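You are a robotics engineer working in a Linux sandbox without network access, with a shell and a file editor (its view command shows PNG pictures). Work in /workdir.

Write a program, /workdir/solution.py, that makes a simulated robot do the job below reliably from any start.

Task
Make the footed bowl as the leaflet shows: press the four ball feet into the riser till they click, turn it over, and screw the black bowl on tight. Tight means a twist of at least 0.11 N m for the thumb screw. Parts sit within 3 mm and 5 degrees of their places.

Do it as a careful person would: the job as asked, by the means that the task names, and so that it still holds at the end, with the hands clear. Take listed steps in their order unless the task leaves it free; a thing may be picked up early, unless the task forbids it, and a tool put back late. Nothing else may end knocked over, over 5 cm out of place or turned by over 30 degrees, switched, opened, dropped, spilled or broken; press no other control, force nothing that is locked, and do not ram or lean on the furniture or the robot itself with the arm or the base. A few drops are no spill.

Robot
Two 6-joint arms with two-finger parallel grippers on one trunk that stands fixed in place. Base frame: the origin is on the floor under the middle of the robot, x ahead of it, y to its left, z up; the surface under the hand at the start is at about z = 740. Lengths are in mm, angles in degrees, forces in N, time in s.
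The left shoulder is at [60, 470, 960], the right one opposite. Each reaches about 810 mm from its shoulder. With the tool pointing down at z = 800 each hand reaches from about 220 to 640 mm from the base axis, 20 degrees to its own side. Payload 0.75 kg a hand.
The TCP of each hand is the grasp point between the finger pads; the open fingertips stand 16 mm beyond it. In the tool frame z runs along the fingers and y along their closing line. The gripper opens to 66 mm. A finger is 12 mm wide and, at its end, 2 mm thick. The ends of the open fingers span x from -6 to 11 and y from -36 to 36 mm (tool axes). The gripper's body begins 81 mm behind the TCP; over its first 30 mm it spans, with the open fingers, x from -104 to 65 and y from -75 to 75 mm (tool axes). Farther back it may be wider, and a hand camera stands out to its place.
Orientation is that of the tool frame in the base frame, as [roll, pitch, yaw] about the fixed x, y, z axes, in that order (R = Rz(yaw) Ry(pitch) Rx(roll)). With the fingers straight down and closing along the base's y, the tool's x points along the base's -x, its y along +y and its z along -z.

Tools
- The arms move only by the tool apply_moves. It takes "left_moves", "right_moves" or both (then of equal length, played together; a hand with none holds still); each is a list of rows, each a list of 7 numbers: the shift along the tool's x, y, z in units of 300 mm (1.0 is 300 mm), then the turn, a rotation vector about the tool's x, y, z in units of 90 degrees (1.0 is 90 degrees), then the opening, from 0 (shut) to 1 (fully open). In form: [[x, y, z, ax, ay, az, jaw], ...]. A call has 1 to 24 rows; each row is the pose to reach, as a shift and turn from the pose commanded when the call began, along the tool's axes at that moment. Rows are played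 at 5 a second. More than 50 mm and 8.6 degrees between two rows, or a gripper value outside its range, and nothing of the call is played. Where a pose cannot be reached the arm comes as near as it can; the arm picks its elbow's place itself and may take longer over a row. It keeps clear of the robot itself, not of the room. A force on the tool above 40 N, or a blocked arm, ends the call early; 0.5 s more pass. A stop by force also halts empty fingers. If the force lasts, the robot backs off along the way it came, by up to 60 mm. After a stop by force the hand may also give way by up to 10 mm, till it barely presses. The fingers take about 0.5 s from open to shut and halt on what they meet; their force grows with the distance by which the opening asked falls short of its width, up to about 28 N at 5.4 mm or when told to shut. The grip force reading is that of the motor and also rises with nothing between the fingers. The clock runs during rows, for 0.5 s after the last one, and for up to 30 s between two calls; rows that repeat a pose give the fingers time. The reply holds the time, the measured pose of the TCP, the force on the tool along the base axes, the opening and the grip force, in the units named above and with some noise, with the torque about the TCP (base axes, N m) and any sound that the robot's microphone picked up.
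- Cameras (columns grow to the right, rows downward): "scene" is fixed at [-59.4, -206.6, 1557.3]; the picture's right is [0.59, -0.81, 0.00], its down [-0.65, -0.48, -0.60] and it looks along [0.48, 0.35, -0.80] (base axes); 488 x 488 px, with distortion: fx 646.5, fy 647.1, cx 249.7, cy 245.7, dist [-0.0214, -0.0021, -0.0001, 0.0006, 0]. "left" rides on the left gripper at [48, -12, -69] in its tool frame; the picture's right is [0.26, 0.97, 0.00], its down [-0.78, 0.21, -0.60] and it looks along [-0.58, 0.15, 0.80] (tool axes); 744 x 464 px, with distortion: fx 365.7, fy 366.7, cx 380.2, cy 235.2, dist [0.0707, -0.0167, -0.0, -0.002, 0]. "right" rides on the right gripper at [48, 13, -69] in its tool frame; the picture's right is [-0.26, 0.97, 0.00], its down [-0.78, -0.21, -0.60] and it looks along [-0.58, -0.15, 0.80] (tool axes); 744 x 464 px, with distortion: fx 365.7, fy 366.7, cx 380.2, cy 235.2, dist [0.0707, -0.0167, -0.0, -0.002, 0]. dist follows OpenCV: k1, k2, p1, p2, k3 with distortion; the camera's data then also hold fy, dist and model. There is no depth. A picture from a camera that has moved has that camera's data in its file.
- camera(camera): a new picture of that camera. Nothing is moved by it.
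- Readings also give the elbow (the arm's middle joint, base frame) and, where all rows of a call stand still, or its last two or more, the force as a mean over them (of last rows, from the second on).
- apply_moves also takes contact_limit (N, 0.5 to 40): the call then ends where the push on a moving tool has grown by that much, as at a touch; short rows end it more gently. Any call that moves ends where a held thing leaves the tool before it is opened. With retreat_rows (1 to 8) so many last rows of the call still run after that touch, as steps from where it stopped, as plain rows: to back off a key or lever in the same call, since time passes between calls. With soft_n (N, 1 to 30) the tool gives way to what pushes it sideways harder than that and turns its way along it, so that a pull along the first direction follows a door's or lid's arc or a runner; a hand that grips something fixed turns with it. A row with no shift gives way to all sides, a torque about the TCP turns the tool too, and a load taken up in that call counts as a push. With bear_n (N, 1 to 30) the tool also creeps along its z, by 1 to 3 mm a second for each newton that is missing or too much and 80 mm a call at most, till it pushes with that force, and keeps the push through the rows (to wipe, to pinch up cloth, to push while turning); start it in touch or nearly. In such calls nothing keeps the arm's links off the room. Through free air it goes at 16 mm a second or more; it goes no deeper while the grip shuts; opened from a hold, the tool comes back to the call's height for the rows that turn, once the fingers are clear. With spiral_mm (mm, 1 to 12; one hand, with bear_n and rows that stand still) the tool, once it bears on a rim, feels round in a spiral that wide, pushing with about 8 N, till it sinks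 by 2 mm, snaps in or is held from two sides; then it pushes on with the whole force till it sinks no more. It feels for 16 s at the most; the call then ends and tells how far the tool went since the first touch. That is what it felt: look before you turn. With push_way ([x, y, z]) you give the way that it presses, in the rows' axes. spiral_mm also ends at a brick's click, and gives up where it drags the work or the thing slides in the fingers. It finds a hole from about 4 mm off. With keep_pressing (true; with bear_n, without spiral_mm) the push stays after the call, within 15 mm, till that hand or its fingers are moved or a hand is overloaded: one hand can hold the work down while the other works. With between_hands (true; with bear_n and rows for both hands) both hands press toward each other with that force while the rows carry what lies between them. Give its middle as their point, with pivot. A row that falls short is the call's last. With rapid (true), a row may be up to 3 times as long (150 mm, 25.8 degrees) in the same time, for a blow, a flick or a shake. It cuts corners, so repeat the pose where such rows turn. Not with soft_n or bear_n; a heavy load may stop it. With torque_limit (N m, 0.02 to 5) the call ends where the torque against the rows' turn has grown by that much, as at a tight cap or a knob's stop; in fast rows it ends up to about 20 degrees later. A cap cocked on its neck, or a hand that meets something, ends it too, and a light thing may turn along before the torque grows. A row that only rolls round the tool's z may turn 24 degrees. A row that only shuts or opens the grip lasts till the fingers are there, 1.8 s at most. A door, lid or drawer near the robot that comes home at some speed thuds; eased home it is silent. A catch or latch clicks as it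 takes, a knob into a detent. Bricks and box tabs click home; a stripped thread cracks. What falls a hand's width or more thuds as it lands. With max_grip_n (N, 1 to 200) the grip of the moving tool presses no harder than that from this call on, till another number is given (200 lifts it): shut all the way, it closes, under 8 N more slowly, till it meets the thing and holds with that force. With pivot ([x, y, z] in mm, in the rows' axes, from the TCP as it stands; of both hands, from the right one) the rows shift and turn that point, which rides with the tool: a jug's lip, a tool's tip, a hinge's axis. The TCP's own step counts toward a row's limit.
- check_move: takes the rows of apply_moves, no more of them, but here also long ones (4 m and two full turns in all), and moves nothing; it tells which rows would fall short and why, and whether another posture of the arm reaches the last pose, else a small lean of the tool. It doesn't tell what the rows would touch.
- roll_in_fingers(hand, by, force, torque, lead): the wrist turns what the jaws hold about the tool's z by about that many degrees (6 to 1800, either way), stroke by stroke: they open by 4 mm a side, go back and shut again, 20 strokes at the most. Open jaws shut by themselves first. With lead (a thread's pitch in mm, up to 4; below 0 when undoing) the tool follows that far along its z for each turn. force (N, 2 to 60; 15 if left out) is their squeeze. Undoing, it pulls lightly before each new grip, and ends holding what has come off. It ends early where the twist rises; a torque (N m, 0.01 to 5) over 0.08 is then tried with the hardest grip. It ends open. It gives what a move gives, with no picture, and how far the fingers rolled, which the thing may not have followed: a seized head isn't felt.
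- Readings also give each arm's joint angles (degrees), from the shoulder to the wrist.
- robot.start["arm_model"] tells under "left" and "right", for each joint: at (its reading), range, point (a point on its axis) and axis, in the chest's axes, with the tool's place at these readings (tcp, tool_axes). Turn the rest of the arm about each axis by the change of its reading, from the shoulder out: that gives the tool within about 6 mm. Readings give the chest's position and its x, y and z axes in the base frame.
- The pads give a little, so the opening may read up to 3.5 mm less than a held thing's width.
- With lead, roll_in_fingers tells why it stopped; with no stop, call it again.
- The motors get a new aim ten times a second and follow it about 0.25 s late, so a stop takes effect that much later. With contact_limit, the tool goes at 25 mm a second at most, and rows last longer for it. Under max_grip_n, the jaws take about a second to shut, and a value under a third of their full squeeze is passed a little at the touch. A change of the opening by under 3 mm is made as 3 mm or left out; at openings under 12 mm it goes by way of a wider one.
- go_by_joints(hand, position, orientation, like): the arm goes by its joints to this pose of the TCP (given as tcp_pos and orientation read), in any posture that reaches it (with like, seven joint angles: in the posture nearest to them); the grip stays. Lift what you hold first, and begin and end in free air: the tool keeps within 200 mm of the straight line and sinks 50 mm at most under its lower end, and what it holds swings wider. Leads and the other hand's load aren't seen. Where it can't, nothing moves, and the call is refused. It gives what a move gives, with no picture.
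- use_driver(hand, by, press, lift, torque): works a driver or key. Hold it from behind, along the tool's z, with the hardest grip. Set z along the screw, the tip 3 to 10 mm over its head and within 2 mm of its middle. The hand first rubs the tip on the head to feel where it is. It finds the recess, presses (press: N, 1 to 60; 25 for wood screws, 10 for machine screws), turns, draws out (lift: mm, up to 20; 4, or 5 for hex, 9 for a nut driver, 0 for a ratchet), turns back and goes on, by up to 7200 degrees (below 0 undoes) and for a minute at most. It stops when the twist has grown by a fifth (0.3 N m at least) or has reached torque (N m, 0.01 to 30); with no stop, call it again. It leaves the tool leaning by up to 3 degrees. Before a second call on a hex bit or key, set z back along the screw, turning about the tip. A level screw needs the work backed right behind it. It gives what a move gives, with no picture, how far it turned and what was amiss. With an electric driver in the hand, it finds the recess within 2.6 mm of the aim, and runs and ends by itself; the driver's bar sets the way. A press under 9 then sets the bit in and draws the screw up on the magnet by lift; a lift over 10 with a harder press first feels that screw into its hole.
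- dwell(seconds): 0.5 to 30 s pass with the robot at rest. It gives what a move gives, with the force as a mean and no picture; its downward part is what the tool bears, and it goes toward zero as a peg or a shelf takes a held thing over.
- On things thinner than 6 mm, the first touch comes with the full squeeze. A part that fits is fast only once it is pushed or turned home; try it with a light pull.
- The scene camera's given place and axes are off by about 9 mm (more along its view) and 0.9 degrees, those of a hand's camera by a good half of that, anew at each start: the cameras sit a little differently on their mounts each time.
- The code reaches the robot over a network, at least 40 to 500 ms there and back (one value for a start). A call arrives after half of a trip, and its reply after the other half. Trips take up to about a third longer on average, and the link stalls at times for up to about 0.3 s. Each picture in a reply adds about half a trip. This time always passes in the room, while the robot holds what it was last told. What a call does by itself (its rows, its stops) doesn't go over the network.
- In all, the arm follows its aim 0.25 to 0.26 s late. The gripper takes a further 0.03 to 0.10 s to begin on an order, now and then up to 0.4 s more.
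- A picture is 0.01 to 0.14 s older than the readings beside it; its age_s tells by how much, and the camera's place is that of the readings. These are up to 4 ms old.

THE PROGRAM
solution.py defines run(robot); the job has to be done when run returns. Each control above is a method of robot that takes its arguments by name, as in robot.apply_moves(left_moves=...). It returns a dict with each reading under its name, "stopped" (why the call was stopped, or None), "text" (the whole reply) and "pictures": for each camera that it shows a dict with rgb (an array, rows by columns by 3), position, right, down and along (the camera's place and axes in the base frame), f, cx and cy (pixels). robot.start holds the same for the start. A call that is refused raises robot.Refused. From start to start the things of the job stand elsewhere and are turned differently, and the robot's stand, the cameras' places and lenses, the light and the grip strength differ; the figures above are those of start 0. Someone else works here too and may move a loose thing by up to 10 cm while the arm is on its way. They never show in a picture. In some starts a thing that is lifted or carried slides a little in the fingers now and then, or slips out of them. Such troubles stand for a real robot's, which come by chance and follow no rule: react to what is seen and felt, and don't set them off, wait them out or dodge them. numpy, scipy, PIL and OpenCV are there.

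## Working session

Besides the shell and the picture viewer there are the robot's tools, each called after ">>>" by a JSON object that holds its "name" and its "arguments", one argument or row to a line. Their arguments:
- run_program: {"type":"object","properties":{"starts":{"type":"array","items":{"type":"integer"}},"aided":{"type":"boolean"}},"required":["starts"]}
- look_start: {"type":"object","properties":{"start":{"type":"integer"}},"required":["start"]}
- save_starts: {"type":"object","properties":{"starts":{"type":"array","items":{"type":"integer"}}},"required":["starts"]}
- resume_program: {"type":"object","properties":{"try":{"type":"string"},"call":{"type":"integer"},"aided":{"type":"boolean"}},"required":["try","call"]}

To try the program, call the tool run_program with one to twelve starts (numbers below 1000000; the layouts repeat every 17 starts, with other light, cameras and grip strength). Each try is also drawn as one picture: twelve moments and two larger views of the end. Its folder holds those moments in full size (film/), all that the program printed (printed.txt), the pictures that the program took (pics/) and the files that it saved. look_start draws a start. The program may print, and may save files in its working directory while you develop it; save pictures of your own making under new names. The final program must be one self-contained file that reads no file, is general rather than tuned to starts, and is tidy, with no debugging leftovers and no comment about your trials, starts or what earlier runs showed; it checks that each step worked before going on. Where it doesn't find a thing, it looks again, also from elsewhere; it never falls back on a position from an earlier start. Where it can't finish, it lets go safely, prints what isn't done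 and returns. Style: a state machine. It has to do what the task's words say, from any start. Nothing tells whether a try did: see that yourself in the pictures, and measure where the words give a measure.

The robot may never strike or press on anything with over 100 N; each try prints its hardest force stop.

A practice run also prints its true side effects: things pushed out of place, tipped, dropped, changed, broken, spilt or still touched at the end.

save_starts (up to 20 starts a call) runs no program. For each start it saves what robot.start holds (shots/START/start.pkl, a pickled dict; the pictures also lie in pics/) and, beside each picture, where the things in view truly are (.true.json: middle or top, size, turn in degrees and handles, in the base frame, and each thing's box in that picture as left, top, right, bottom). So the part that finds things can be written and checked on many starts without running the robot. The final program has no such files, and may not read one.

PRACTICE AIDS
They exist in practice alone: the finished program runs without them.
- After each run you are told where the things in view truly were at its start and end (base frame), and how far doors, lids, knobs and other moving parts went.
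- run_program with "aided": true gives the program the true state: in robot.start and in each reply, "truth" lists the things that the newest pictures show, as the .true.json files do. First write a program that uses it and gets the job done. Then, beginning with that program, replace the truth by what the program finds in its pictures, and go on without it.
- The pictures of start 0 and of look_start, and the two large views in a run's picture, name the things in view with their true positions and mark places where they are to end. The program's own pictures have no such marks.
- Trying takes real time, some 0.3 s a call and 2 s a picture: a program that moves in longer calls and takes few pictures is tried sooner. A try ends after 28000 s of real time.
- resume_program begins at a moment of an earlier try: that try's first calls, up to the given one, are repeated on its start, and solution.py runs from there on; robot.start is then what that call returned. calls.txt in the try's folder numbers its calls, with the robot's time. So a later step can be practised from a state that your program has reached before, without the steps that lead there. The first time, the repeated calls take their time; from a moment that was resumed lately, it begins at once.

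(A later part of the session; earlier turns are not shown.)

```bash
cd /workdir; sed -n 560,1120p parts/60_job.py
```

```text
        arm = self.left
        for k in np.flatnonzero(self.filled):
            socket = socket_places(self.riser, self.heading)[k]
            if any(span(socket, place) < 15 for place in self.clicked):
                continue
            choices = [(axes, lean / 10) for axes, lean in LEVEL_GRIPS if lean < 30]
            ball = socket + SEATED * UP
            reach = best_reach(self.room, arm, ball, BALL_PRESS, choices, rise=30, opening=0, skip=[("fitted", k)])
            if reach is None:
                raise Setback("a foot cannot be reached to press it")
            arm.opening = 0
            self.travel(arm, reach.standoff, opening=0)
            self.close_in(arm, reach.axes, BALL_PRESS, ball + 4 * UP)
            self.close_in(arm, reach.axes, BALL_PRESS, ball + UP)
            arm.clicked = False
            self.press_home(arm, arm.goal, BALL_PRESS)
            self.clicked.append(socket)
            arm.shift(30 * UP)
        self.clicked = list(socket_places(self.riser, self.heading)[self.filled])
        return State.CHECK_RISER

    # ---- turning the riser over

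    @staticmethod
    def ball_poses(place, heading, keys):
        """Tool poses that hold a ball at (distance ahead, height, lean) keys."""
        return [(at_height(place, MAT_Z + height) + ahead * level(heading) - tool_axes(heading, lean) @ BALL_GRIP,
                 tool_axes(heading, lean)) for ahead, height, lean in keys]

    def landings(self):
        """Free places for the turned riser with their costs, the best first: both hands are to work there."""
        room = self.room
        spots = level_grid(at_height(self.riser, MAT_Z + 5), 180, 20.0)
        space = room.to_things(spots - 60 * UP, RISER_PARTS)
        costs = (span(spots, self.riser) / 150 + np.maximum(span(spots, SHOULDER["left"]) - 490, 0) / 25
                 + np.maximum(95 - space, 0) / 15 + np.maximum(115 - room.to_leaflet(spots), 0) / 15)
        if "screw" in room.things and span(room.things["screw"][0], SHOULDER["left"]) > 640:
            costs += np.maximum(span(spots, SHOULDER["right"]) - 630, 0) / 20
        free = (space > RISER_R + 12) & (room.inside_mat(spots) > RISER_R + 20)
        return sorted(zip(costs[free], spots[free]), key=lambda o: o[0])

    def tipping_ways(self, arm, place):
        """The (cost, heading, first posture) of the ways in which an arm can tip the riser onto a place."""
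        room, ways = self.room, []
        for heading in range(-180, 180, 15):
            track = place + np.outer([30, 75], level(heading))
            space = room.to_things(track - 15 * UP, RISER_PARTS)
            if space[0] < RISER_R + 5 or space[1] < 35 or room.inside_mat(track[1]) < 25:
                continue
            poses = self.ball_poses(place, heading, TIP_ONTO_RIM + TIP_OVER + TIP_DOWN + SLIP_OUT)
            lowest = [q for q in arm.cal.postures(*poses[-3]) if room.gap(arm, q, 34, RISER_PARTS) > 2]
            for first in arm.cal.postures(*poses[0]) if lowest else []:
                path = line_path(arm, first, *poses)
                gap = min(room.gap(arm, q, 34, RISER_PARTS) for q in path) if path else 0
                if gap > 2:
                    ways.append((max(strain(q) for q in path) + 2 * max(1 - gap / 8, 0), heading, first))
        return sorted(ways, key=lambda way: way[0])

    def lifting_way(self, arm, place, heading, first):
        """The best ball to lift the riser by: cost, ball, its grasp, and the poses on to where the tipping begins."""
        best = None
        for k, socket in enumerate(socket_places(self.riser, self.heading)):
            outward, ball = self.heading + 90 * k, socket + SEATED * UP
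            swerve = (heading - outward + 180) % 360 - 180
            for lean in (-25, -12, 0, 12):
                reach = best_reach(self.room, arm, ball, BALL_GRIP, [(tool_axes(outward, lean), (lean + 25) / 30)],
                                   back=45, opening=36, skip=["riser", ("fitted", k)])
                if reach is None:
                    continue
                start, end = ball - 25 * level(outward), place + TIP_ONTO_RIM[0][0] * level(heading)
                poses = self.ball_poses(start, outward, [(12, 80, lean), (0, 122, max(lean, 0))])
                for share in np.linspace(0.2, 1, 5):
                    poses += self.ball_poses(start + share * (end - start), outward + share * swerve,
                                             [(0, 122, share * TIP_ONTO_RIM[0][2])])
                path = line_path(arm, reach.standoff, (ball - reach.axes @ BALL_GRIP, reach.axes), *poses)
                if path and np.abs(path[-1] - first).max() < 20:
                    cost = reach.cost + max(strain(q) for q in path) + abs(swerve) / 90
                    if not best or cost < best[0]:
                        best = cost, ball, reach, poses
        return best

    def turn_over(self):
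        """Lift the riser by a ball, stand it on its rim, and tip it over onto its feet."""
        arm, best = self.left, None
        for cost, place in self.landings()[:40]:
            if best and cost > best[0] - 1.5:
                break
            for extra, heading, first in self.tipping_ways(arm, place)[:3]:
                lift = self.lifting_way(arm, place, heading, first)
                if lift and (not best or cost + extra + lift[0] < best[0]):
                    best = cost + extra + lift[0], place, heading, *lift[1:]
        if best is None:
            raise Setback("no room to turn the riser over")
        _, place, heading, ball, reach, poses = best
        print("   tip onto", place, heading, "cost %.1f" % best[0], "ball", ball, "lean %.0f" % angle_between(reach.axes[:, 2], -UP))  #dev
        arm.opening = 36
        self.travel(arm, reach.standoff, opening=36)
        view = arm.look()
        seen = fit_ball(view, ball)
        if seen is None:
            raise Setback("the riser is not where it was")
        ball = view.on_level(view.project(seen), ball[2])
        arm.glide(ball - reach.axes @ (BALL_GRIP + [0, 0, 15]), reach.axes, 10)
        self.close_in(arm, reach.axes, BALL_GRIP, ball)
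        self.grasp(Hold(arm, "riser", BALL_GRIP, UP), 20, 25.5)
        self.tipped = True
        self.probe(arm, "gripped")  #dev
        arm.follow(arm.line_to(*poses), 10)
        self.probe(arm, "hanging")  #dev
        arm.follow(arm.line_to(*self.ball_poses(place, heading, TIP_ONTO_RIM)), 6)
        self.probe(arm, "on rim")  #dev
        arm.follow(arm.line_to(*self.ball_poses(place, heading, TIP_OVER)), 6, push=3.0)
        self.probe(arm, "over")  #dev
        arm.follow(arm.line_to(*self.ball_poses(place, heading, TIP_DOWN)), 6)
        self.probe(arm, "down")  #dev
        self.held = None
        arm.grip(34, 3)
        self.probe(arm, "open")  #dev
        arm.follow(arm.line_to(*self.ball_poses(place, heading, SLIP_OUT)), 6)
        self.probe(arm, "out")  #dev
        self.turned = True
        self.note_riser(at_height(place, STANDING_TOP))
        return State.CHECK_TOP

    def check_top(self):
        """See that the riser stands on its feet, and measure it."""
        view = self.look_at(self.left, self.riser, 225)
        top = fit_riser(view, self.riser, 45.0)
        if top is None or balls_on(view, top - 11 * UP):
            raise Setback("the riser does not stand on its feet")
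        self.note_riser(top)
        print("top", top, find_insert(view, top, 6.0))  #dev
        return State.TAKE_BOWL

    # ---- the bowl

    def sight_bowl(self):
        """The middle of the bowl's rim and its axis, from two sides; also sees whether the screw is in it."""
        if "bowl" not in self.room.things:
            raise Setback("the bowl was not seen")
        views = self.look_twice(self.room.things["bowl"][0], 215, self.left)
        rim, axis, share = fit_bowl(views, self.room.things["bowl"][0], UP, 14.0, 15.0)
        print("bowl", rim, axis * 57.3, share * 100)  #dev
        if share < 0.5:
            raise Setback("the bowl is not where it was")
        self.screw_in = self.bowl_on and "screw" not in self.room.things and self.screw_stands(views, rim, axis)
        holes = [(view, find_bowl_hole(view, rim - BOWL_FLOOR * axis, axis, 5.0)) for view in views]
        holes = [(view, view.project(hole)) for view, hole in holes if hole is not None and not self.screw_in]
        if holes:
            rim, axis, _ = fit_bowl(views, rim, axis, 4.0, 5.0, more=lambda top, way: np.tile(np.concatenate(
                [view.project(top - BOWL_FLOOR * way) - pixel for view, pixel in holes]), 4))
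        print("    ", rim, axis * 57.3, len(holes), self.screw_in)  #dev
        self.note_bowl(rim)
        return rim, axis

    def screw_stands(self, views, rim, axis):
        """Whether the screw stands in the bowl's hole; if it lies in the bowl, its place is noted."""
        top = rim - (BOWL_ON_RISER - SCREW_SET + SCREW_TRAVEL / 2) * axis
        pose = find_screw(views, top, rim[2] - BOWL_FLOOR, 28.0)
        if pose and (abs(pose[1][2]) < 0.7 or span(pose[0], top) > 10):
            self.note_screw(pose[0] - HEAD_H / 2 * pose[1])
            return False
        return has_head(views, top - 2 * axis)

    def take_bowl(self):
        """Pick the bowl up by its wall."""
        arm, best = self.left, None
        rim, axis = self.sight_bowl()
        for lean in (0, 10, 20, 30):
            grasp = rot_y(WALL_SLOPE) @ tool_axes(90, lean)
            hold = Hold(arm, "bowl", WALL_GRIP - WALL_SPOT @ grasp, -UP @ grasp)
            choices = [(swing(UP, axis) @ rot_z(heading) @ grasp, abs(lean - 10) / 12) for heading in range(0, 360, 15)]
            reach = best_reach(self.room, arm, rim, hold.centre, choices, back=50, margin=20, opening=28, skip=["bowl"])
            onward = reach and self.seating_reach(hold)
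            if onward and (not best or reach.cost + onward.cost < best[0]):
                best = reach.cost + onward.cost, reach, hold
        if best is None:
            raise Setback("the bowl stands where the hand cannot take it")
        _, reach, hold = best
        print("   grasp cost %.1f" % best[0], reach.axes[:, 2], hold.centre)  #dev
        arm.opening = 28
        self.travel(arm, reach.standoff, opening=28)
        rim, _, share = fit_bowl([arm.look()], rim, axis, 6.0, 1.0)
        print("   again", rim, share * 100)  #dev
        if share < 0.4:
            raise Setback("the bowl is not where it was")
        arm.glide(rim - reach.axes @ (hold.centre + [0, 0, 20]), reach.axes, 10)
        self.close_in(arm, reach.axes, hold.centre, rim)
        self.grasp(hold, 0.5, 9)
        self.bowl_on = False
        del self.room.things["bowl"]
        tcp, axes = arm.pose()
        hold.centre, hold.way = WALL_GRIP + BOWL_DROOP @ (hold.centre - WALL_GRIP) - [0, 2, 0], BOWL_DROOP @ hold.way
        arm.glide(tcp + 70 * UP, swing(axes @ hold.way, -UP) @ axes, 8)
        return State.SET_BOWL

    def seating_reach(self, hold):
        return best_reach(self.room, hold.arm, self.riser, hold.tip, hold.upright(15), rise=40, margin=20,
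                          opening=28, skip=["riser", "bowl"], load=hold.load)

    def measure_bowl(self, usual):
        """See how the bowl sits in the hand."""
        held = self.held
        held.centre, held.way = fit_held_bowl(held.arm.look(), *usual) or (held.centre, held.way)
        print("   in hand", held.centre, held.way * 57.3, "foot", held.tip, held.arm.width)  #dev

    def sight_riser_past_bowl(self):
        held = self.held
        arm = held.arm
        reach = best_reach(self.room, arm, self.riser, arm.cal.mount + 225 * PAST_BOWL, held.upright(15),
                           margin=20, opening=28, load=held.load)
        if reach is None:
            raise Setback("no place to look at the riser from")
        self.travel(arm, reach.standoff, 15.0)
        top = find_insert(arm.look(), self.riser, 25.0)
        print("   riser", top, "was", self.riser)  #dev
        if top is None:
            raise Setback("the riser is not where it was")
        self.note_riser(top)

    def set_bowl(self):
        """Dip the near edge of the held bowl's foot into the riser's seat, draw it to the wall, and lower the rest."""
        held = self.held
        arm, usual = held.arm, (held.centre, held.way)
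        self.sight_riser_past_bowl()
        self.measure_bowl(usual)
        reach = self.seating_reach(held)
        if reach is None:
            raise Setback("the bowl cannot be brought to the riser")
        self.travel(arm, reach.standoff, 15.0)
        draw = level(bearing(reach.axes @ (WALL_GRIP - held.centre)))

        def pose(height, along, tilt):
            """The tool's pose with the foot's near edge that far over the riser and along from its seated place."""
            way = unit(-UP - np.tan(np.radians(tilt)) * draw)
            axes = swing(reach.axes @ held.way, way) @ reach.axes
            foot = self.riser + height * UP + (FOOT_R + along) * draw - FOOT_R * swing(-UP, way) @ draw
            return foot - axes @ held.tip, axes

        for height in (20, 7):
            self.measure_bowl(usual)
            tcp, axes = pose(height, -8, 8)
            self.close_in(arm, axes, held.tip, tcp + axes @ held.tip)
        self.probe(arm, "over", ("black bowl", "round riser"), held.tip)  #dev
        for key in ((-4.5, -8, 8), (-4.5, 9, 8), (-3.5, 9, 3)):
            arm.glide(*pose(*key), 3)
            self.probe(arm, "seat", ("black bowl", "round riser"), held.tip)  #dev
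        self.let_go(26)
        self.bowl_on, self.insert_offset = True, -2 * draw
        self.note_riser(self.riser + 5 * draw)
        self.note_bowl(at_height(self.riser, BOWL_ON_RISER))
        return State.CHECK_BOWL

    def check_bowl(self):
        """See that the bowl sits level in the seat."""
        rim, axis = self.sight_bowl()
        if rim[2] < BOWL_ON_RISER - 15:
            raise Setback("the bowl is not on the riser")
        if not self.screw_in and angle_between(axis, UP) > 2.6 + 0.3 * self.retakes:
            self.retakes += 1
            return State.TAKE_BOWL
        self.note_riser(at_height(rim, STANDING_TOP))
        return State.TIGHTEN if self.screw_in else State.TAKE_SCREW

    # ---- the screw

    def screw_reach(self, hold):
        return best_reach(self.room, hold.arm, at_height(self.riser, SCREW_SET - SCREW_H), hold.tip, hold.upright(15),
                          rise=60, margin=20, opening=36, skip=["riser", "bowl"])

    def sight_screw(self, place):
        """The middle of the screw's head and the way it points, if it stands in its holder or lies near a place."""
        views, floor = self.look_twice(place, 165), self.room.floor(place)
        top = find_standing_screw(views, at_height(place, SCREW_TOP), 20.0, 6.0) if floor <= MAT_Z else None
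        print("   screw", top, fit_screw.last)  #dev
        if top is not None:
            self.holder = at_height(top, SCREW_TOP - COLLAR_DEPTH)
            self.note_screw(at_height(top, SCREW_TOP - HEAD_H / 2), HEAD_H / 2)
            return self.room.things["screw"][0], -UP
        pose = self.turned and find_screw(views, at_height(place, SCREW_TOP), floor, 20.0)
        print("   loose screw", pose, fit_screw.last)  #dev
        if not pose:
            return None
        self.note_screw(pose[0] - HEAD_H / 2 * pose[1])
        return self.room.things["screw"][0], -pose[1]

    @staticmethod
    def sight_head(arm, top, slack, height_slack):
        """The middle of the top of the upright screw's head."""
        top = find_standing_screw([arm.look()], top, slack, height_slack)
        print("   head", top, fit_screw.last)  #dev
        if top is None:
            raise Setback("the screw is not where it was")
        return top

    def take_screw(self):
        """Draw the thumb screw out of its holder by its head; one that lies loose is first put back there."""
        seen = "screw" in self.room.things and self.sight_screw(self.room.things["screw"][0])
        if not seen or self.holder is None:
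            self.room.things.pop("screw", None)
            raise Setback("the screw was not seen")
        if seen[1][2] > -1:
            return self.take_loose_screw(*seen)
        top, best = at_height(self.holder, SCREW_TOP), None
        for arm in (self.left, self.right):
            for lean in (24, 32):
                hold = Hold(arm, "screw", HEAD_GRIP, -UP @ tool_axes(0, lean))
                choices = [(tool_axes(heading, lean), lean / 16) for heading in range(0, 360, 15)]
                reach = best_reach(self.room, arm, top - HEAD_H / 2 * UP, HEAD_GRIP, choices, rise=35, back=20,
                                   opening=44, skip=["screw"])
                onward = reach and self.screw_reach(hold)
                if onward and (not best or reach.cost + onward.cost < best[0]):
                    best = reach.cost + onward.cost, reach, hold
        if best is None:
            raise Setback("the screw stands where no hand can take it")
        _, reach, hold = best
        arm = hold.arm
        print("screw", arm.side, "cost %.1f" % best[0], hold.way)  #dev
        arm.opening = 44
        self.travel(arm, reach.standoff, opening=44)
        for height, slack in ((16, 10.0), (0, 4.0)):
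            top = self.sight_head(arm, top, slack, 0.3)
            self.close_in(arm, reach.axes, HEAD_GRIP, top + (height - HEAD_H / 2) * UP)
        self.grasp(hold, 21, 27.5)
        del self.room.things["screw"]
        arm.shift(16 * UP, 4)
        arm.shift(35 * UP)
        return State.SET_SCREW

    def take_loose_screw(self, middle, way):
        way = unit(way * [1, 1, abs(way[2]) > 0.2])

        def sight(view, guess):
            pose = fit_screw([view], [(guess - HEAD_H / 2 * way, -way)], np.array([6.0, 6.0, 0.4]), 4.0)
            print("   loose", pose, fit_screw.last)  #dev
            if pose is None:
                raise Setback("the screw is not where it was")
            return pose[0] - HEAD_H / 2 * pose[1]

        fitting = self.pick_up("screw", "screw", middle, way, sight)
        del self.room.things["screw"]
        self.measure_screw(self.held.arm.look())
        return State.STAND_SCREW if fitting else State.LAY_DOWN

    def measure_screw(self, view):
        """See how the screw sits in the hand; it may have slid or swung between the pads."""
        held = self.held
        tcp, axes = view.tool
        guesses = [(held.centre + [x, 0, z], held.way) for x in (0, -7, 7) for z in (0, -7, 7)]
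        guesses += [(held.centre, rot_y(angle) @ held.way) for angle in (-18, 18)]
        poses = [(tcp + axes @ (centre - HEAD_H / 2 * way), -axes @ way) for centre, way in guesses]
        pose = fit_screw([view], poses, 4.0, 6.0)
        if pose:
            held.centre, held.way = (pose[0] - HEAD_H / 2 * pose[1] - tcp) @ axes, -pose[1] @ axes
        print("   in hand", held.centre, held.way * 57.3, held.tip, fit_screw.last)  #dev

    def stand_screw(self):
        """Stand the held screw in its holder."""
        held = self.held
        arm = held.arm
        reach = best_reach(self.room, arm, at_height(self.holder, SCREW_TOP - SCREW_H + 2), held.tip, held.upright(15),
                           rise=35, back=30, opening=38)
        if reach is None:
            raise Setback("the screw cannot be brought to its holder")
        self.travel(arm, reach.standoff, 25.0)
        mouth = find_hole(arm.look(), self.holder, HOLDER_HOLE_R, 10.0)
        if mouth is None:
            raise Setback("the screw's holder is not where it was")
        _, mouth = self.feel_into(mouth, reach.axes, 7.0,
                                  lambda view, guess: find_hole(view, guess, HOLDER_HOLE_R, 4.0))
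        self.let_go(38)
        self.note_screw(at_height(mouth, SCREW_TOP - HEAD_H / 2), HEAD_H / 2)
        return State.CHECK_BOWL

    def set_screw(self):
        """Put the screw through the bowl's floor and stand it in the riser's thread."""
        held = self.held
        arm, reach = held.arm, self.screw_reach(held)
        if reach is None:
            raise Setback("the screw cannot be brought to the bowl")
        self.travel(arm, reach.standoff, 25.0)
        view = arm.look()
        rim, _, share = fit_bowl([view], at_height(self.riser, BOWL_ON_RISER), UP, np.array([8.0, 8.0, 0.5]), 0.3)
        print("   rim", rim, share * 100)  #dev
        if share < (0.2 if span(rim, self.riser) < 6 else 0.4):
            raise Setback("the bowl is not where it was")
        self.measure_screw(view)
        if angle_between(held.way, UP) > 38:
            return State.STAND_SCREW
        mouth, axes = at_height(rim, BOWL_ON_RISER - BOWL_FLOOR), swing(reach.axes @ held.way, -UP) @ reach.axes
        arm.glide(mouth + 26 * UP - axes @ held.tip, axes, 8)
        seen = find_bowl_hole(arm.look(), mouth, UP, 5.0)
        tip, mouth = self.feel_into(mouth if seen is None else seen, axes, 3.0,
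                                    lambda view, guess: find_bowl_hole(view, guess, UP, 2.5))
        for step in range(6):
            tip.circle(mouth + self.insert_offset - 5 * UP, step)
            print("      ", tip.place() - mouth)  #dev
        tip.aim(at_height(mouth + self.insert_offset, tip.place()[2]))
        self.probe(arm, "set", ("thumb screw", "black bowl", "round riser"), held.tip)  #dev
        self.held, self.screw_in = None, True
        arm.grip(40, 3)
        arm.shift(70 * UP)
        return State.TIGHTEN

    def over_screw(self, top):
        """Bring a hand straight over the screw with its wrist wound back; gives the arm and its own friction."""
        def cost(option):
            arm, q = option
            return strain(q * [1, 1, 1, 1, 1, 0]) + abs(q[5] + 157 * HANDED[arm.side]) / 5 + (arm is self.right)

        options = [(arm, q) for arm in (self.left, self.right) for heading in range(0, 360, 5)
                   if arm.cal.postures(top - 12 * UP, tool_axes(heading))
                   for q in arm.cal.postures(top + 50 * UP, tool_axes(heading)) if abs(q[3]) < 90]
        if not options:
            raise Setback("no hand reaches straight over the screw")
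        arm, q = min(options, key=cost)
        arm.opening = 44
        self.travel(arm, q, opening=44)
        return arm, np.mean([arm.twist(5.5, rest=1) for _ in range(4)])

    @staticmethod
    def stroke(arm, idle):
        """Turn the held head on by a stroke, or till it is tight; gives the angle and the last twist."""
        turned, twists = 0.0, [0.0] * 3
        while turned < STROKE and np.mean(twists[-3:]) < TIGHT_TWIST:
            by = min(15.0 if twists[-1] > 0.1 else 45.0, STROKE - turned)
            twists.append(arm.twist(by, rest=1) - idle)
            turned += by
        print("   stroke", turned, "idle %.3f" % idle, *("%.2f" % t for t in twists[3:]), arm.reading("wrist_force"), arm.width)  #dev
        return turned, np.mean(twists[-3:])

    def tighten(self):
        """Turn the screw stroke by stroke, pressing down so that the riser does not turn along."""
        top = at_height(self.riser, SCREW_SET - SCREW_TRAVEL / 2)
        arm, idle = self.over_screw(top)
        axes = tool_axes(bearing(-arm.pose()[1][:, 0]))
        top = self.sight_head(arm, top, 7.0, 2.0)
        self.close_in(arm, axes, TWIST_GRIP, top + 13 * UP)
        push, heights = 15.0, []
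        while not self.tight:
            top = self.sight_head(arm, top, 4.0, 1.0)
            heights.append(top[2])
            if len(heights) > 16:
                raise Setback("the screw does not go in")
            self.close_in(arm, axes, TWIST_GRIP, top - HEAD_H / 2 * UP)
            arm.shut_on("screw", 21, 27.5)
            if len(heights) % 4 == 0 and heights[-4] - heights[-1] < 0.8 and top[2] > SCREW_SET - 2:
                head = Feeler(arm, axes, TWIST_GRIP)
                for step in range(10):
                    head.circle(top - HEAD_H / 2 * UP, step)
            for share in (0.5, 1.0):
                arm.step(arm.goal, share * push, TWIST_GRIP)
            turned, twist = self.stroke(arm, idle)
            self.probe(arm, "turned", ("thumb screw", "round riser"), TWIST_GRIP)  #dev
            arm.step(arm.goal)
            stiff = twist >= (TIGHT_TWIST if push < 25 else 0.13)
            self.tight = stiff and top[2] < max(SCREW_SET, heights[0]) - 2.6
            if stiff and not self.tight:        # stuck high up, so cross-threaded: turn it out again
                arm.twist(-turned)
                turned = 0.0
            arm.grip(31, 2)                     # wider, the fingertips would jam in the bowl's floor
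            arm.shift(7 * UP, 6)
            if not self.tight:
                arm.opening, push = 40, min(push + 5 * (twist > 0.08), 25.0)
                for _ in range(2):
                    arm.twist(-turned / 2)
        arm.shift(70 * UP)
        self.note_riser(at_height(top, STANDING_TOP))
        self.note_bowl(at_height(top, BOWL_ON_RISER))
        return State.FINISH

    def finish(self):
        """See that the bowl stands level with the screw in it, and take the hands away."""
        _, axis = self.sight_bowl()
        if not self.screw_in or angle_between(axis, UP) > 5:
            self.tight = False
            raise Setback("the bowl is not screwed on")
        self.park(self.left)
        self.park(self.right)
        return State.DONE

    # ---- setbacks

    def withdraw(self, arm):
        """Take a hand up out of the work, with what it still holds."""
        if arm.astray:
            arm.go_by_joints(arm.q)
        held = self.held if self.held and self.held.arm is arm else None
        if held and held.name == "riser" and arm.width > held.width / 2:
            arm.shift(min(MAT_Z + 92 - arm.where(BALL_GRIP)[2], 0) * UP, 6)
        if held and (arm.width < held.width / 2 or held.name == "riser"):
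            self.held = held = None
        tcp, axes = arm.pose()
        if tcp[2] < BOWL_ON_RISER + 20:
            if not held and arm.opening == 0:
                arm.grip(min(arm.width + 10, FULL_OPEN), 3)
            arm.back_off(55, [UP, -axes[:, 2]] if held or self.bowl_on else [unit(UP - axes[:, 2]), UP, -axes[:, 2]])

    def put_down(self):
        """Put the held bowl or screw back where it was taken from, or lay a foot or a screw held askew on the mat."""
        held = self.held
        if held.name == "bowl":
            arm = held.arm
            tcp, axes = arm.cal.tool(held.home)
            self.travel(arm, (line_path(arm, held.home, (tcp + 60 * UP, axes)) or [held.home])[-1], 15.0)
            self.close_in(arm, axes, np.zeros(3), tcp + 15 * UP)
            arm.glide(tcp, axes, 4)
            self.let_go(held.width + 18)
        elif held.name == "screw" and angle_between(held.way, UP) < 57:
            self.stand_screw()
        else:
            self.lay_down()

    def recover(self):
        """Get the hands clear, put down what they hold, and look afresh."""
        for arm in (self.left, self.right):
            arm.failed_at.append(arm.pose())
            self.withdraw(arm)
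        if self.held:
            self.put_down()
        return State.SURVEY

    def give_up(self):
        for step in (self.recover, lambda: self.park(self.left), lambda: self.park(self.right)):
            self.attempt(step)
        steps = {"the four feet pressed into the riser": len(self.clicked) >= 4 or self.turned,
                 "the riser turned over": self.turned, "the bowl set on the riser": self.bowl_on,
                 "the screw tightened": self.tight}
        print("Not done: " + (", ".join(step for step, done in steps.items() if not done) or "the last check"))

    def attempt(self, step):
        """What a step returns, or None after a setback."""
        try:
            return step()
        except (Setback, self.robot.Refused, ValueError, cv2.error) as trouble:
            if not isinstance(trouble, Setback): print(traceback.format_exc())  #dev
            print("Setback in %s: %s" % (step.__name__, trouble))
            self.setbacks += 1
            return None

    def run(self):
        state = State.SURVEY
        furthest = 0
        for _ in range(200):
            self.entering(state)  #dev
            state = self.attempt(getattr(self, state.name.lower())) or State.RECOVER
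            if state is State.DONE:
                print("Done: the footed bowl is made.")
                return
            progress = len(self.clicked) + self.turned + self.bowl_on + self.screw_in
            if progress > furthest:
                furthest, self.setbacks = progress, 0
                self.left.failed_at, self.right.failed_at = [], []
            if self.setbacks >= 8:
                break
        self.give_up()


def run(robot):
    Job(robot).run()
```

```bash
cd /workdir; cat parts/40_arm.py
```

```text
# ---------------------------------------------------------------------- arms

class Calibration:
    """A Kalman filter for the errors between an arm's readings and its true pose."""

    JOINTS, TILT, MOUNT, AIM = slice(0, 5), slice(5, 7), slice(7, 10), slice(10, 13)
    HEADING, ORIGIN, LIFT, LOCAL = 13, slice(14, 16), 16, slice(17, 23)
    LOCAL_SIZE = np.array([0.6, 0.6, 0.6, 0.12, 0.12, 0.12])

    def __init__(self, side, mount, aim):
        self.side, self.mount, self.aim = side, mount, aim
        self.x = np.zeros(23)
        self.spread = np.diag(np.r_[0.7, 0.7, 3, 3, 3, 0.5, 0.5, 5, 5, 5, 0.5, 0.5, 0.5,
                                    3, 30, 30, 3, self.LOCAL_SIZE] ** 2)
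        self.grid_fits = 0
        self.finger_fits = 0
        self.settled = False
        self.border = -180.0
        self.last = None

    def frame(self, x):
        """The rotation and shift from the arm's own frame to that of the mat's grid."""
        root, pivot, back = SHOULDER[self.side], np.array([400.0, 0, 0]), rot_z(-x[self.HEADING])
        rotation = back @ turn([*x[self.TILT], 0])
        return rotation, pivot + back @ (root - pivot) - rotation @ root + [*-x[self.ORIGIN], x[self.LIFT]]

    def tool(self, q, x=None):
        """The true TCP and tool axes at these joint readings."""
        x = self.x if x is None else x
        tcp, axes = linkage(self.side, q + np.r_[0, x[self.JOINTS]])[:2]
        (rotation, shift), local = self.frame(x), x[self.LOCAL]
        return rotation @ tcp + shift + local[:3], turn(local[3:]) @ rotation @ axes

    def camera(self, q, x=None):
        x = self.x if x is None else x
        tcp, axes = self.tool(q, x)
        axes = axes @ turn(x[self.AIM])
        return tcp + axes @ (self.mount + x[self.MOUNT]), axes @ self.aim

    def postures(self, tcp, axes, reserve=0.0):
        """The joint readings within the joints' ranges at which the tool truly has this pose."""
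        (rotation, shift), local = self.frame(self.x), self.x[self.LOCAL]
        found = postures(self.side, rotation.T @ (tcp - shift - local[:3]), rotation.T @ turn(local[3:]).T @ axes)
        found = [q - np.r_[0, self.x[self.JOINTS]] for q in found]
        return [q for q in found if np.all(q > JOINT_LOW - reserve) and np.all(q < JOINT_HIGH + reserve)]

    def learn(self, slopes, change, left):
        """Take in that quantities with these slopes changed so, and have this covariance left."""
        before = slopes @ self.spread @ slopes.T
        gain = self.spread @ slopes.T @ np.linalg.inv(before)
        self.x = self.x + gain @ change
        self.spread = self.spread - gain @ (before - left) @ gain.T

    def fade(self, q):
        """Errors that belong to one posture fade as the arm leaves it."""
        keep = np.ones(len(self.x))
        keep[self.LOCAL] = 0.9 * np.exp(-length(q - (q if self.last is None else self.last)) / 40)
        self.x = self.x * keep
        self.spread = self.spread * np.outer(keep, keep)
        self.spread[self.LOCAL, self.LOCAL] += np.diag((1 - keep[self.LOCAL] ** 2) * self.LOCAL_SIZE ** 2)
        self.last = q

    def loosen(self):
        """Allow that the mat has slid a little."""
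        self.spread[self.ORIGIN, self.ORIGIN] += 3.0 ** 2 * np.eye(2)
        self.spread[self.HEADING, self.HEADING] += 0.7 ** 2

    def see_fingers(self, view, q, width):
        view.pos, view.axes = self.camera(q)
        tcp, axes = self.tool(q)
        shift = fit_fingertips(view, tcp, axes, width)
        if shift is None:
            return
        slopes = np.eye(len(self.x))[self.MOUNT]
        before = slopes @ self.spread @ slopes.T
        if shift @ np.linalg.solve(before + np.eye(3), shift) < 25:
            left = np.linalg.inv(np.linalg.inv(before) + np.eye(3) / 0.6 ** 2)
            self.learn(slopes, left @ shift / 0.6 ** 2, left)
            self.finger_fits += 1

    def see_grid(self, view, q):
        view.pos, view.axes = self.camera(q)
        lines = grid_lines(view, self.border)
        if lines is None or (self.grid_fits == 0 and len(lines[0]) < 600):
            return False
        if self.grid_fits == 0:
            self.x[self.HEADING] += grid_heading(view, lines)
        pos, axes = self.camera(q)
        slopes = np.zeros((6, len(self.x)))
        for k, step in enumerate(0.05 * np.eye(len(self.x))):
            p, r = self.camera(q, self.x + step)
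            slopes[:, k] = np.r_[p - pos, turn_of(r @ axes.T)] / 0.05
        if not self.settled:
            self.spread[self.ORIGIN, self.ORIGIN] += 30.0 ** 2 * np.eye(2)
        fit = fit_grid(lines, pos - MAT_Z * UP, axes, slopes @ self.spread @ slopes.T)
        if fit is None:
            return False
        self.learn(slopes, *fit)
        for _ in range(2):
            p, r = self.camera(q)
            rest = np.r_[pos + fit[0][:3] - p, turn_of(turn(fit[0][3:]) @ axes @ r.T)]
            self.learn(slopes, rest, slopes @ self.spread @ slopes.T)
        self.grid_fits += 1
        return True


class Arm:
    """One arm: its readings, its camera, and moves that allow for sag and friction."""

    HEAVY_POINT = np.array([-6.0, 0, -123])
    SAG = np.array([0, 2.89, 1.45, 11.1, 6.2, 108])               # degrees for each metre of its lever
    STIFFNESS = np.array([1.35, 4.6, 4.0, 1.15, 1.6, 0.5])        # N m for each degree
    FRICTION = np.array([0.35, -0.05, 0.31, 0.08, 0.1, 0.33])     # degrees
    LOAD_FRICTION = np.array([0, 0.54, 0.2, 0, 0, 0])

    def __init__(self, robot, side, readings):
        self.robot, self.side, self.readings = robot, side, readings
        view = View(robot.start["pictures"][side])
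        tcp, axes = self.read_pose()
        self.cal = Calibration(side, axes.T @ (view.pos - tcp), axes.T @ view.axes)
        self.aimed = self.q - self.sag(self.q)
        self.goal, self.way = self.q, np.zeros(6)
        self.opening = min(self.width, FULL_OPEN)
        self.astray, self.clicked = False, False
        self.failed_at = []
        fingers = finger_mask(view, tcp, axes, FULL_OPEN)
        self.balance = white_balance(view, fingers)
        free = np.pad(~fingers, 1).astype(np.uint8)
        self.blank, self.window = view, cv2.distanceTransform(free, cv2.DIST_L2, 3)[1:-1, 1:-1]

    def reading(self, name):
        return np.array(self.readings[self.side + "_" + name], float)

    def read_pose(self):
        roll, pitch, yaw = self.reading("orientation")
        return self.reading("tcp_pos"), rot_z(yaw) @ rot_y(pitch) @ rot_x(roll)

    @property
    def q(self):
        return joints_at(self.side, *self.read_pose(), np.delete(self.reading("joint angles"), 2))

    @property
    def width(self):
        return float(self.reading("width"))

    def pose(self):
        return self.cal.tool(self.q)

    def look(self):
        """A picture from the hand camera, with the camera's true pose."""
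        view = View(self.robot.camera(camera=self.side)["pictures"][self.side], self.balance)
        axes = view.axes @ self.cal.aim.T
        q = joints_at(self.side, view.pos - axes @ self.cal.mount, axes, self.q)
        if self.cal.finger_fits < 4 and self.width > 60:
            self.cal.see_fingers(view, q, self.width)
        view.q, (view.pos, view.axes) = q, self.cal.camera(q)
        view.fingers = finger_mask(view, *self.cal.tool(q), self.width)
        self.place(view)
        return view

    def place(self, view):
        """Give a picture its camera's true pose, learning from the grid in it."""
        self.cal.fade(view.q)
        view.on_grid = self.cal.see_grid(view, view.q)
        view.pos, view.axes = self.cal.camera(view.q)
        view.tool = self.cal.tool(view.q)

    def would_show(self, q, points):
        """Which points a picture from a posture would show well."""
        view = self.blank
        view.pos, view.axes = self.cal.camera(q)
        steep = length(points - view.pos) < 1.5 * (view.pos[2] - MAT_Z)
        return steep & (sample(self.window, view.project(points)) > 20)

    def misgiving(self, tcp, axes):
        """A cost for poses like those in which a step has gone wrong."""
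        return sum(1.5 * max(1 - length(turn_of(axes @ r.T)) / 40, 0) for p, r in self.failed_at if span(p, tcp) < 70)

    def slopes(self, q, point):
        """How a point of the tool shifts, in the arm's own frame, for a degree of each joint."""
        j = jacobian(self.side, q)
        return j[:3] + np.radians(np.cross(j[3:].T, linkage(self.side, q)[1] @ point)).T

    def sag(self, q):
        """How far the joints come to rest beyond their command, friction aside."""
        return -np.degrees(self.slopes(q, self.HEAVY_POINT)[2]) / 1000 * self.SAG

    def command_for(self, q, push=0.0, point=np.zeros(3)):
        """The command that brings the joints to q, each moving its present way, while a point presses down."""
        lag = self.sag(q) + push * np.degrees(self.slopes(q, point)[2]) / 1000 / self.STIFFNESS
        friction = np.maximum(self.FRICTION + self.LOAD_FRICTION * np.abs(lag), 0.08)
        return q - lag + self.way * friction

    def lead(self):
        """How far the commanded TCP lies beyond the measured one."""
        return length(linkage(self.side, self.aimed)[0] - self.reading("tcp_pos"))

    def send(self, commands):
        """Play joint commands as rows of tool poses."""
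        tcp, axes = linkage(self.side, self.aimed)[:2]
        rows = []
        for command in commands:
            p, r = linkage(self.side, command)[:2]
            rows.append([*(axes.T @ (p - tcp) / 300), *(turn_of(axes.T @ r) / 90), self.opening / FULL_OPEN])
        reply = self.robot.apply_moves(**{self.side + "_moves": np.array(rows).tolist()})
        self.aimed = commands[-1]
        self.take(reply)

    def take(self, reply):
        self.readings.update(reply)
        self.clicked |= any(line.startswith("heard") and ("snap" in line or "click" in line)
                            for line in reply["text"].splitlines())
        if reply["stopped"] or "out of reach" in reply["text"]:
            self.astray = True
            raise Setback(reply["stopped"] or "the %s arm fell short" % self.side)

    def follow(self, path, pace=30.0, push=0.0):
        """Move through joint angles at `pace` mm a row, easing out at the end, pressing down with `push`."""
        path = np.vstack([self.q, path])
        steps = np.diff(path, axis=0)
        moves = [jacobian(self.side, q) @ step for q, step in zip(path, steps)]
        cost = [max(length(m[:3]) / pace, length(m[3:]) / min(6.0, pace / 3), np.abs(s).max() / 12, 1e-6)
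                for m, s in zip(moves, steps)]
        marks = np.r_[0, np.cumsum(cost)]
        tail = np.array([0.9, 0.35, 0.1, 0.0])
        body = np.linspace(marks[-1], 0.9, max(int(np.ceil(marks[-1] - 0.9)), 0) + 1)[1:-1]
        commands, last = [], path[0]
        for left in np.r_[body, tail[tail < 0.8 * marks[-1]]]:
            q = np.array([np.interp(marks[-1] - left, marks, joint) for joint in path.T])
            moving = np.abs(q - last) > 0.04
            self.way = np.where(moving, np.sign(q - last), self.way)
            last = np.where(moving, q, last)
            commands.append(self.command_for(q, push))
        self.goal = last
        commands = self.spaced(commands + commands[-1:])
        for k in range(0, len(commands), 24):
            self.send(commands[k:k + 24])

    def journey(self, path, pace):
        """Follow a way through free air and see that the hand arrives; rows lead badly through a straight wrist."""
        for k in np.flatnonzero(np.diff(path[:, 4] > 0))[:1]:
            first, last = np.flatnonzero(np.abs(np.delete(path - path[k], 4, 1)).max(1) < 0.01)[[0, -1]]
            self.follow(path[:first + 1], pace)
            with suppress(self.robot.Refused):
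                self.go_by_joints(path[last])
                print("   crossed", path[first], path[last], self.q)  #dev
            path = path[last:]
        self.follow(path, pace)
        (tcp, axes), (wanted_tcp, wanted_axes) = self.read_pose(), linkage(self.side, path[-1])[:2]
        if length(tcp - wanted_tcp) > 28 or length(turn_of(axes @ wanted_axes.T)) > 5:
            self.astray = True
            raise Setback("the %s hand did not arrive" % self.side)

    def glide(self, tcp, axes, pace=15.0):
        """Move the tool straight to a pose."""
        self.follow(self.line_to((tcp, axes)), pace)

    def shift(self, by, pace=15.0):
        tcp, axes = self.pose()
        self.glide(tcp + by, axes, pace)

    def back_off(self, distance, ways):
        """Move the tool along the first of these ways that the arm can go."""
        tcp, axes = self.pose()
        paths = [path for way in ways if (path := line_path(self, self.q, (tcp + distance * way, axes)))]
        if paths:
            self.follow(paths[0], 15.0)

    def line_to(self, *poses):
        path = line_path(self, self.q, *poses)
        if path is None:
            raise Setback("a pose is out of the arm's reach")
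        return path

    def where(self, point):
        """The place of a point that is given in the tool's frame."""
        tcp, axes = self.pose()
        return tcp + axes @ point

    def step(self, q, push=0.0, point=np.zeros(3)):
        """A small move toward joint angles; only joints with some way to go change their way."""
        self.way = np.where(np.abs(q - self.goal) > 0.03, np.sign(q - self.goal), self.way)
        self.goal = np.where(np.abs(q - self.goal) > 0.03, q, self.goal)
        command = self.command_for(q, push, point)
        self.send(self.spaced([(self.aimed + command) / 2, command]))

    def twist(self, by, rest=0):
        """Turn the last joint alone, clockwise about the way the fingers point; gives the torque against that."""
        change = np.r_[np.zeros(5), HANDED[self.side] * by]
        parts = int(abs(by) / 20) + 1
        self.send([self.aimed + change * min(k + 1, parts) / parts for k in range(parts + rest)])
        self.goal, self.way[5] = self.goal + change, np.sign(change[5])
        return -self.reading("moment") @ self.read_pose()[1][:, 2]

    def wrist_shift(self, q, point, shift):
        """The turn of the two light wrist joints that shifts a point of the tool sideways."""
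        j = (self.cal.frame(self.cal.x)[0] @ self.slopes(q, point))[:2, 3:5]
        return np.r_[0, 0, 0, np.linalg.solve(j.T @ j + 0.1 * np.eye(2), j.T @ shift[:2]), 0]

    def spaced(self, commands):
        """The commands with more put between any two that are too far apart for a row."""
        out, last = [], self.aimed
        for command in commands:
            (p, r), (p0, r0) = linkage(self.side, command)[:2], linkage(self.side, last)[:2]
            parts = int(max(length(p - p0) / 45, length(turn_of(r @ r0.T)) / 8)) + 1
            out += [last + (command - last) * (k + 1) / parts for k in range(parts)]
            last = command
        return out

    def go_by_joints(self, q):
        """Go to a posture by the joints; this also makes the commanded pose known again."""
        self.way = np.zeros(6)
        command = self.command_for(q)
        tcp, axes = linkage(self.side, command)[:2]
        orientation = Rotation.from_matrix(axes).as_euler("xyz", degrees=True)
        self.take(self.robot.go_by_joints(hand=self.side, position=tcp.tolist(), orientation=orientation.tolist(),
                                          like=np.insert(command, 2, 0).tolist()))
        self.aimed, self.goal, self.astray = command, q, False

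    def grip(self, opening, rows=2):
        self.opening = opening
        self.send([self.aimed] * rows)

    def shut_on(self, name, least, most):
        """Shut the fingers, and see by their opening that they have the thing."""
        self.grip(0, 3)
        if not least < self.width < most:
            raise Setback("the fingers missed the " + name)


class Feeler:
    """Small, soft moves of a held thing's tip, kept on their aim by the light wrist joints."""

    def __init__(self, arm, axes, tip):
        self.arm, self.axes, self.tip = arm, axes, tip
        self.trim = np.zeros(6)

    def place(self):
        return self.arm.where(self.tip)

    def goal_for(self, target):
        return self.arm.line_to((target - self.axes @ self.tip, self.axes))[-1] + self.trim

    def aim(self, target, push=0.0):
        self.arm.step(self.goal_for(target), push, self.tip)
        self.trim += 0.8 * self.arm.wrist_shift(self.arm.q, self.tip, target - self.place())

    def circle(self, middle, step):
        """One step of a spiral round a place, bearing lightly on what lies under the tip."""
        target = middle + 0.72 * np.sqrt(step) * level(175 * np.sqrt(step))
        self.aim(at_height(target, min(middle[2] - 2, self.place()[2] - 1.5)), 2)

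    def feel_in(self, mouth, depth):
        """Lower the tip onto a hole and feel round for it; true once it has sunk that deep."""
        for height in (6, 4, 2.5, 2, 0.5, -1):
            self.aim(mouth + height * UP)
        for step in range(5):
            self.circle(mouth, step)
            while mouth[2] - 12 < (height := self.place()[2]) < mouth[2] - 1.3:
                self.aim(at_height(mouth, height - 2), 3)
                if height - self.place()[2] < 0.5:
                    break
            if self.place()[2] < mouth[2] - depth:
                print("   in after", step, self.place() - mouth)  #dev
                return True
        print("   not in", self.place() - mouth)  #dev
        return False
```

```bash
cd /workdir; cp -r parts tmp/parts_bak5; grep -n "\.rgb\b\|\.soft\b\|\.light\b" parts/*.py | cut -c1-170; cat dev/ed.py; cat dev/build.py; cat tmp/q13.py; cat tmp/q11.py
```

```text
parts/20_view.py:8:        self.rgb = np.minimum(np.multiply(picture["rgb"], balance), 255).astype(np.float32)
parts/20_view.py:15:        self.soft = cv2.GaussianBlur(self.rgb, (0, 0), 1.0)
parts/20_view.py:16:        self.light = cv2.GaussianBlur(255 * (self.rgb / 255) ** 2.2, (0, 0), 1.0)
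parts/20_view.py:17:        self.fingers = np.zeros(self.rgb.shape[:2], bool)
parts/20_view.py:44:        h, w = self.rgb.shape[:2]
parts/20_view.py:83:    red, green, blue = np.moveaxis(cv2.GaussianBlur(view.rgb, (0, 0), 2.0), -1, 0)
parts/20_view.py:91:    grey = np.log(view.rgb.mean(2) + 5)
parts/20_view.py:198:    bright = view.soft.max(2)
parts/20_view.py:221:    colours = np.log(view.soft[ndimage.binary_erosion(fingers, iterations=8)] + 0.5)
parts/20_view.py:228:    mask = np.zeros(view.rgb.shape[:2], np.uint8)
parts/30_things.py:18:    gold = ((goldness(view.soft) > 0.3) & (view.soft[..., 1] > 30) & ~view.fingers).astype(np.uint8)
parts/30_things.py:40:    gold = goldness(view.soft)
parts/30_things.py:49:    stages = (-gold, 2.5 * scale + 2, 0.015), (-gold, scale + 2, 0.015), (view.light[..., 2], 2.5, 0.7)
parts/30_things.py:66:    return bool(np.median(goldness(sample(view.soft, view.project(centre + 8 * ring(centre - view.pos, 16))))) > 0.3)
parts/30_things.py:87:    pin, around = sample(view.soft, inner), sample(view.soft, outer)
parts/30_things.py:121:    golds = [goldness(view.soft) for view in views]
parts/32_riser.py:27:        image = likeness(view.soft)
parts/32_riser.py:46:    grey = np.sqrt(view.light[..., 0])
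parts/32_riser.py:67:    places, grey = level_grid(guess, slack, 0.7), np.log(view.soft[..., 0] + 10)
parts/32_riser.py:89:        edges, size = seek_edges(view.light[..., 1] - view.light[..., 0], outline, normals,
parts/32_riser.py:121:    holes = -contrast(np.log(view.soft[..., 0] + 10), middles, ring(UP, 12), (3.0, 6.5))
parts/32_riser.py:122:    balls = 3 * contrast(goldness(view.soft), middles + SEATED * UP, ring(top - view.pos, 12), (10.5, 14.0))
parts/34_bowl.py:81:    return colourfulness(view.soft) + 0.1 * np.log(view.soft.max(2) + 10)
parts/34_bowl.py:86:    image = np.dstack([np.log(view.soft + 8), 4 * colourfulness(view.soft)])
parts/34_bowl.py:121:        image = np.log(cv2.GaussianBlur(view.rgb, (0, 0), blur) + 10)
parts/34_bowl.py:148:    colours = np.array([sample(view.soft, view.project(middle + 7 * ring(middle - view.pos, 16))) for view in views])
parts/34_bowl.py:155:    fits = [fit_turned(views, top, axis, shape, lambda view: -brassiness(view.soft), slack, tilt_slack)
P='/workdir/parts/'
def sub(f,a,b):
    s=open(P+f).read(); assert s.count(a)==1,(f,a[:60],s.count(a)); open(P+f,'w').write(s.replace(a,b))
def func(f,name,new):
    """replace a function or method by name (new='' deletes)"""
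    import re
    L=open(P+f).read().split('\n'); idx=[i for i,l in enumerate(L) if re.match(r'\s*def %s\('%name,l)]; assert len(idx)==1,(f,name,idx)
    i=idx[0]; ind=len(L[i])-len(L[i].lstrip()); j=i+1
    while j<len(L) and (not L[j].strip() or len(L[j])-len(L[j].lstrip())>ind): j+=1
    while not L[j-1].strip(): j-=1
    if not new:
        while j<len(L) and not L[j].strip(): j+=1
    L[i:j]=new.strip('\n').split('\n') if new else []
    open(P+f,'w').write('\n'.join(L))
import glob,sys,re
src=''.join(open(f).read() for f in sorted(glob.glob('/workdir/parts/*.py'))).rstrip()+'\n'
open('/workdir/dev/core.py','w').write(src)
if len(sys.argv)>1:
    if sys.argv[1]=='final':
        src=''.join(l for l in src.splitlines(True) if not l.rstrip().endswith('#dev'))
    else:
        src+='\n\n'+open('/workdir/dev/tail.py').read()+'\n'+'\n'.join(sys.argv[2:])+'\n'
    open('/workdir/solution.py','w').write(src)
import sys; sys.path.insert(0,'tmp')
from q11 import *
m=lambda t:print(t,resource.getrusage(0).ru_maxrss//1024,'MB')
m('start'); job,vs=survey_views('045_start57',0); r=job.room
for v in vs: v.soft,v.light
m('views'); r.map_out(vs); m('map')
places=r.cells[::2,::2].reshape(-1,3); places=places[r.within_work(places)]
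find_bowl(vs,places[::2]+BOWL_H*UP); m('bowl'); find_riser(vs,places[r.inside_mat(places)>20]+RISER_H*UP); m('riser'); gold_things(vs,r); m('gold')
import sys,glob,os,resource; sys.path.insert(0,'dev')
from harness import *
import cv2, numpy as np, core
from core import *
np.set_printoptions(precision=2,suppress=True,linewidth=200)
def survey_views(run,i):
    S=sorted(glob.glob('runs/'+run+'/*.state')); k=[j for j,s in enumerate(S) if 'SURVEY' in s][i]
    num=lambda s:int(os.path.basename(s).split('_')[0]); a=num(S[k]); k=[j for j,s in enumerate(S) if num(s)>a][0]-1; b=num(S[k+1])
    job=unsnap(S[k+1],vars(core),None); vs=views(run,lambda q:a<q['n']<=b and q['tag'].startswith('sweep'))
    if i==0:
        for v in vs: v.pos,v.axes=getattr(job,v.side).cal.camera(v.q)
    return job,vs
if __name__=='__main__':
  ims=[]
  for run,i,p in (('045_start57',0,[303.5,-39,752.1]),('045_start58',0,[387.5,-107,752.1]),('045_start58',1,[387.5,-107,752.1])):
    job,vs=survey_views(run,i); p=np.array(p); row=[]
    for v in vs:
        c=v.project(p)
        if v.shows(c,5) and length(p-v.pos)<480:
            gold=goldness(v.soft); sp=ring(p-v.pos,12)
            inner,outer=sample(gold,v.project(p+8*sp)),sample(gold,v.project(p+19*sp))
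            spots=[(q,r/v.pixels_per_mm(p)) for q,r in gold_spots(v) if length(q-c)<20]
            print(run,i,v.side,'in %.2f out %.2f'%(inner.mean(),outer.mean()),'vote %.2f'%(np.clip(inner-outer,-.1,.25).mean()-.1),[round(s[1],1) for s in spots])
            x,y=c.astype(int); im=np.pad(v.rgb,((50,50),(50,50),(0,0)))[y:y+100,x:x+100]; row.append(im)
    ims+=(row+[np.zeros((100,100,3))]*8)[:8]
  sheet('tmp/a.png',ims,8,1.8)
```

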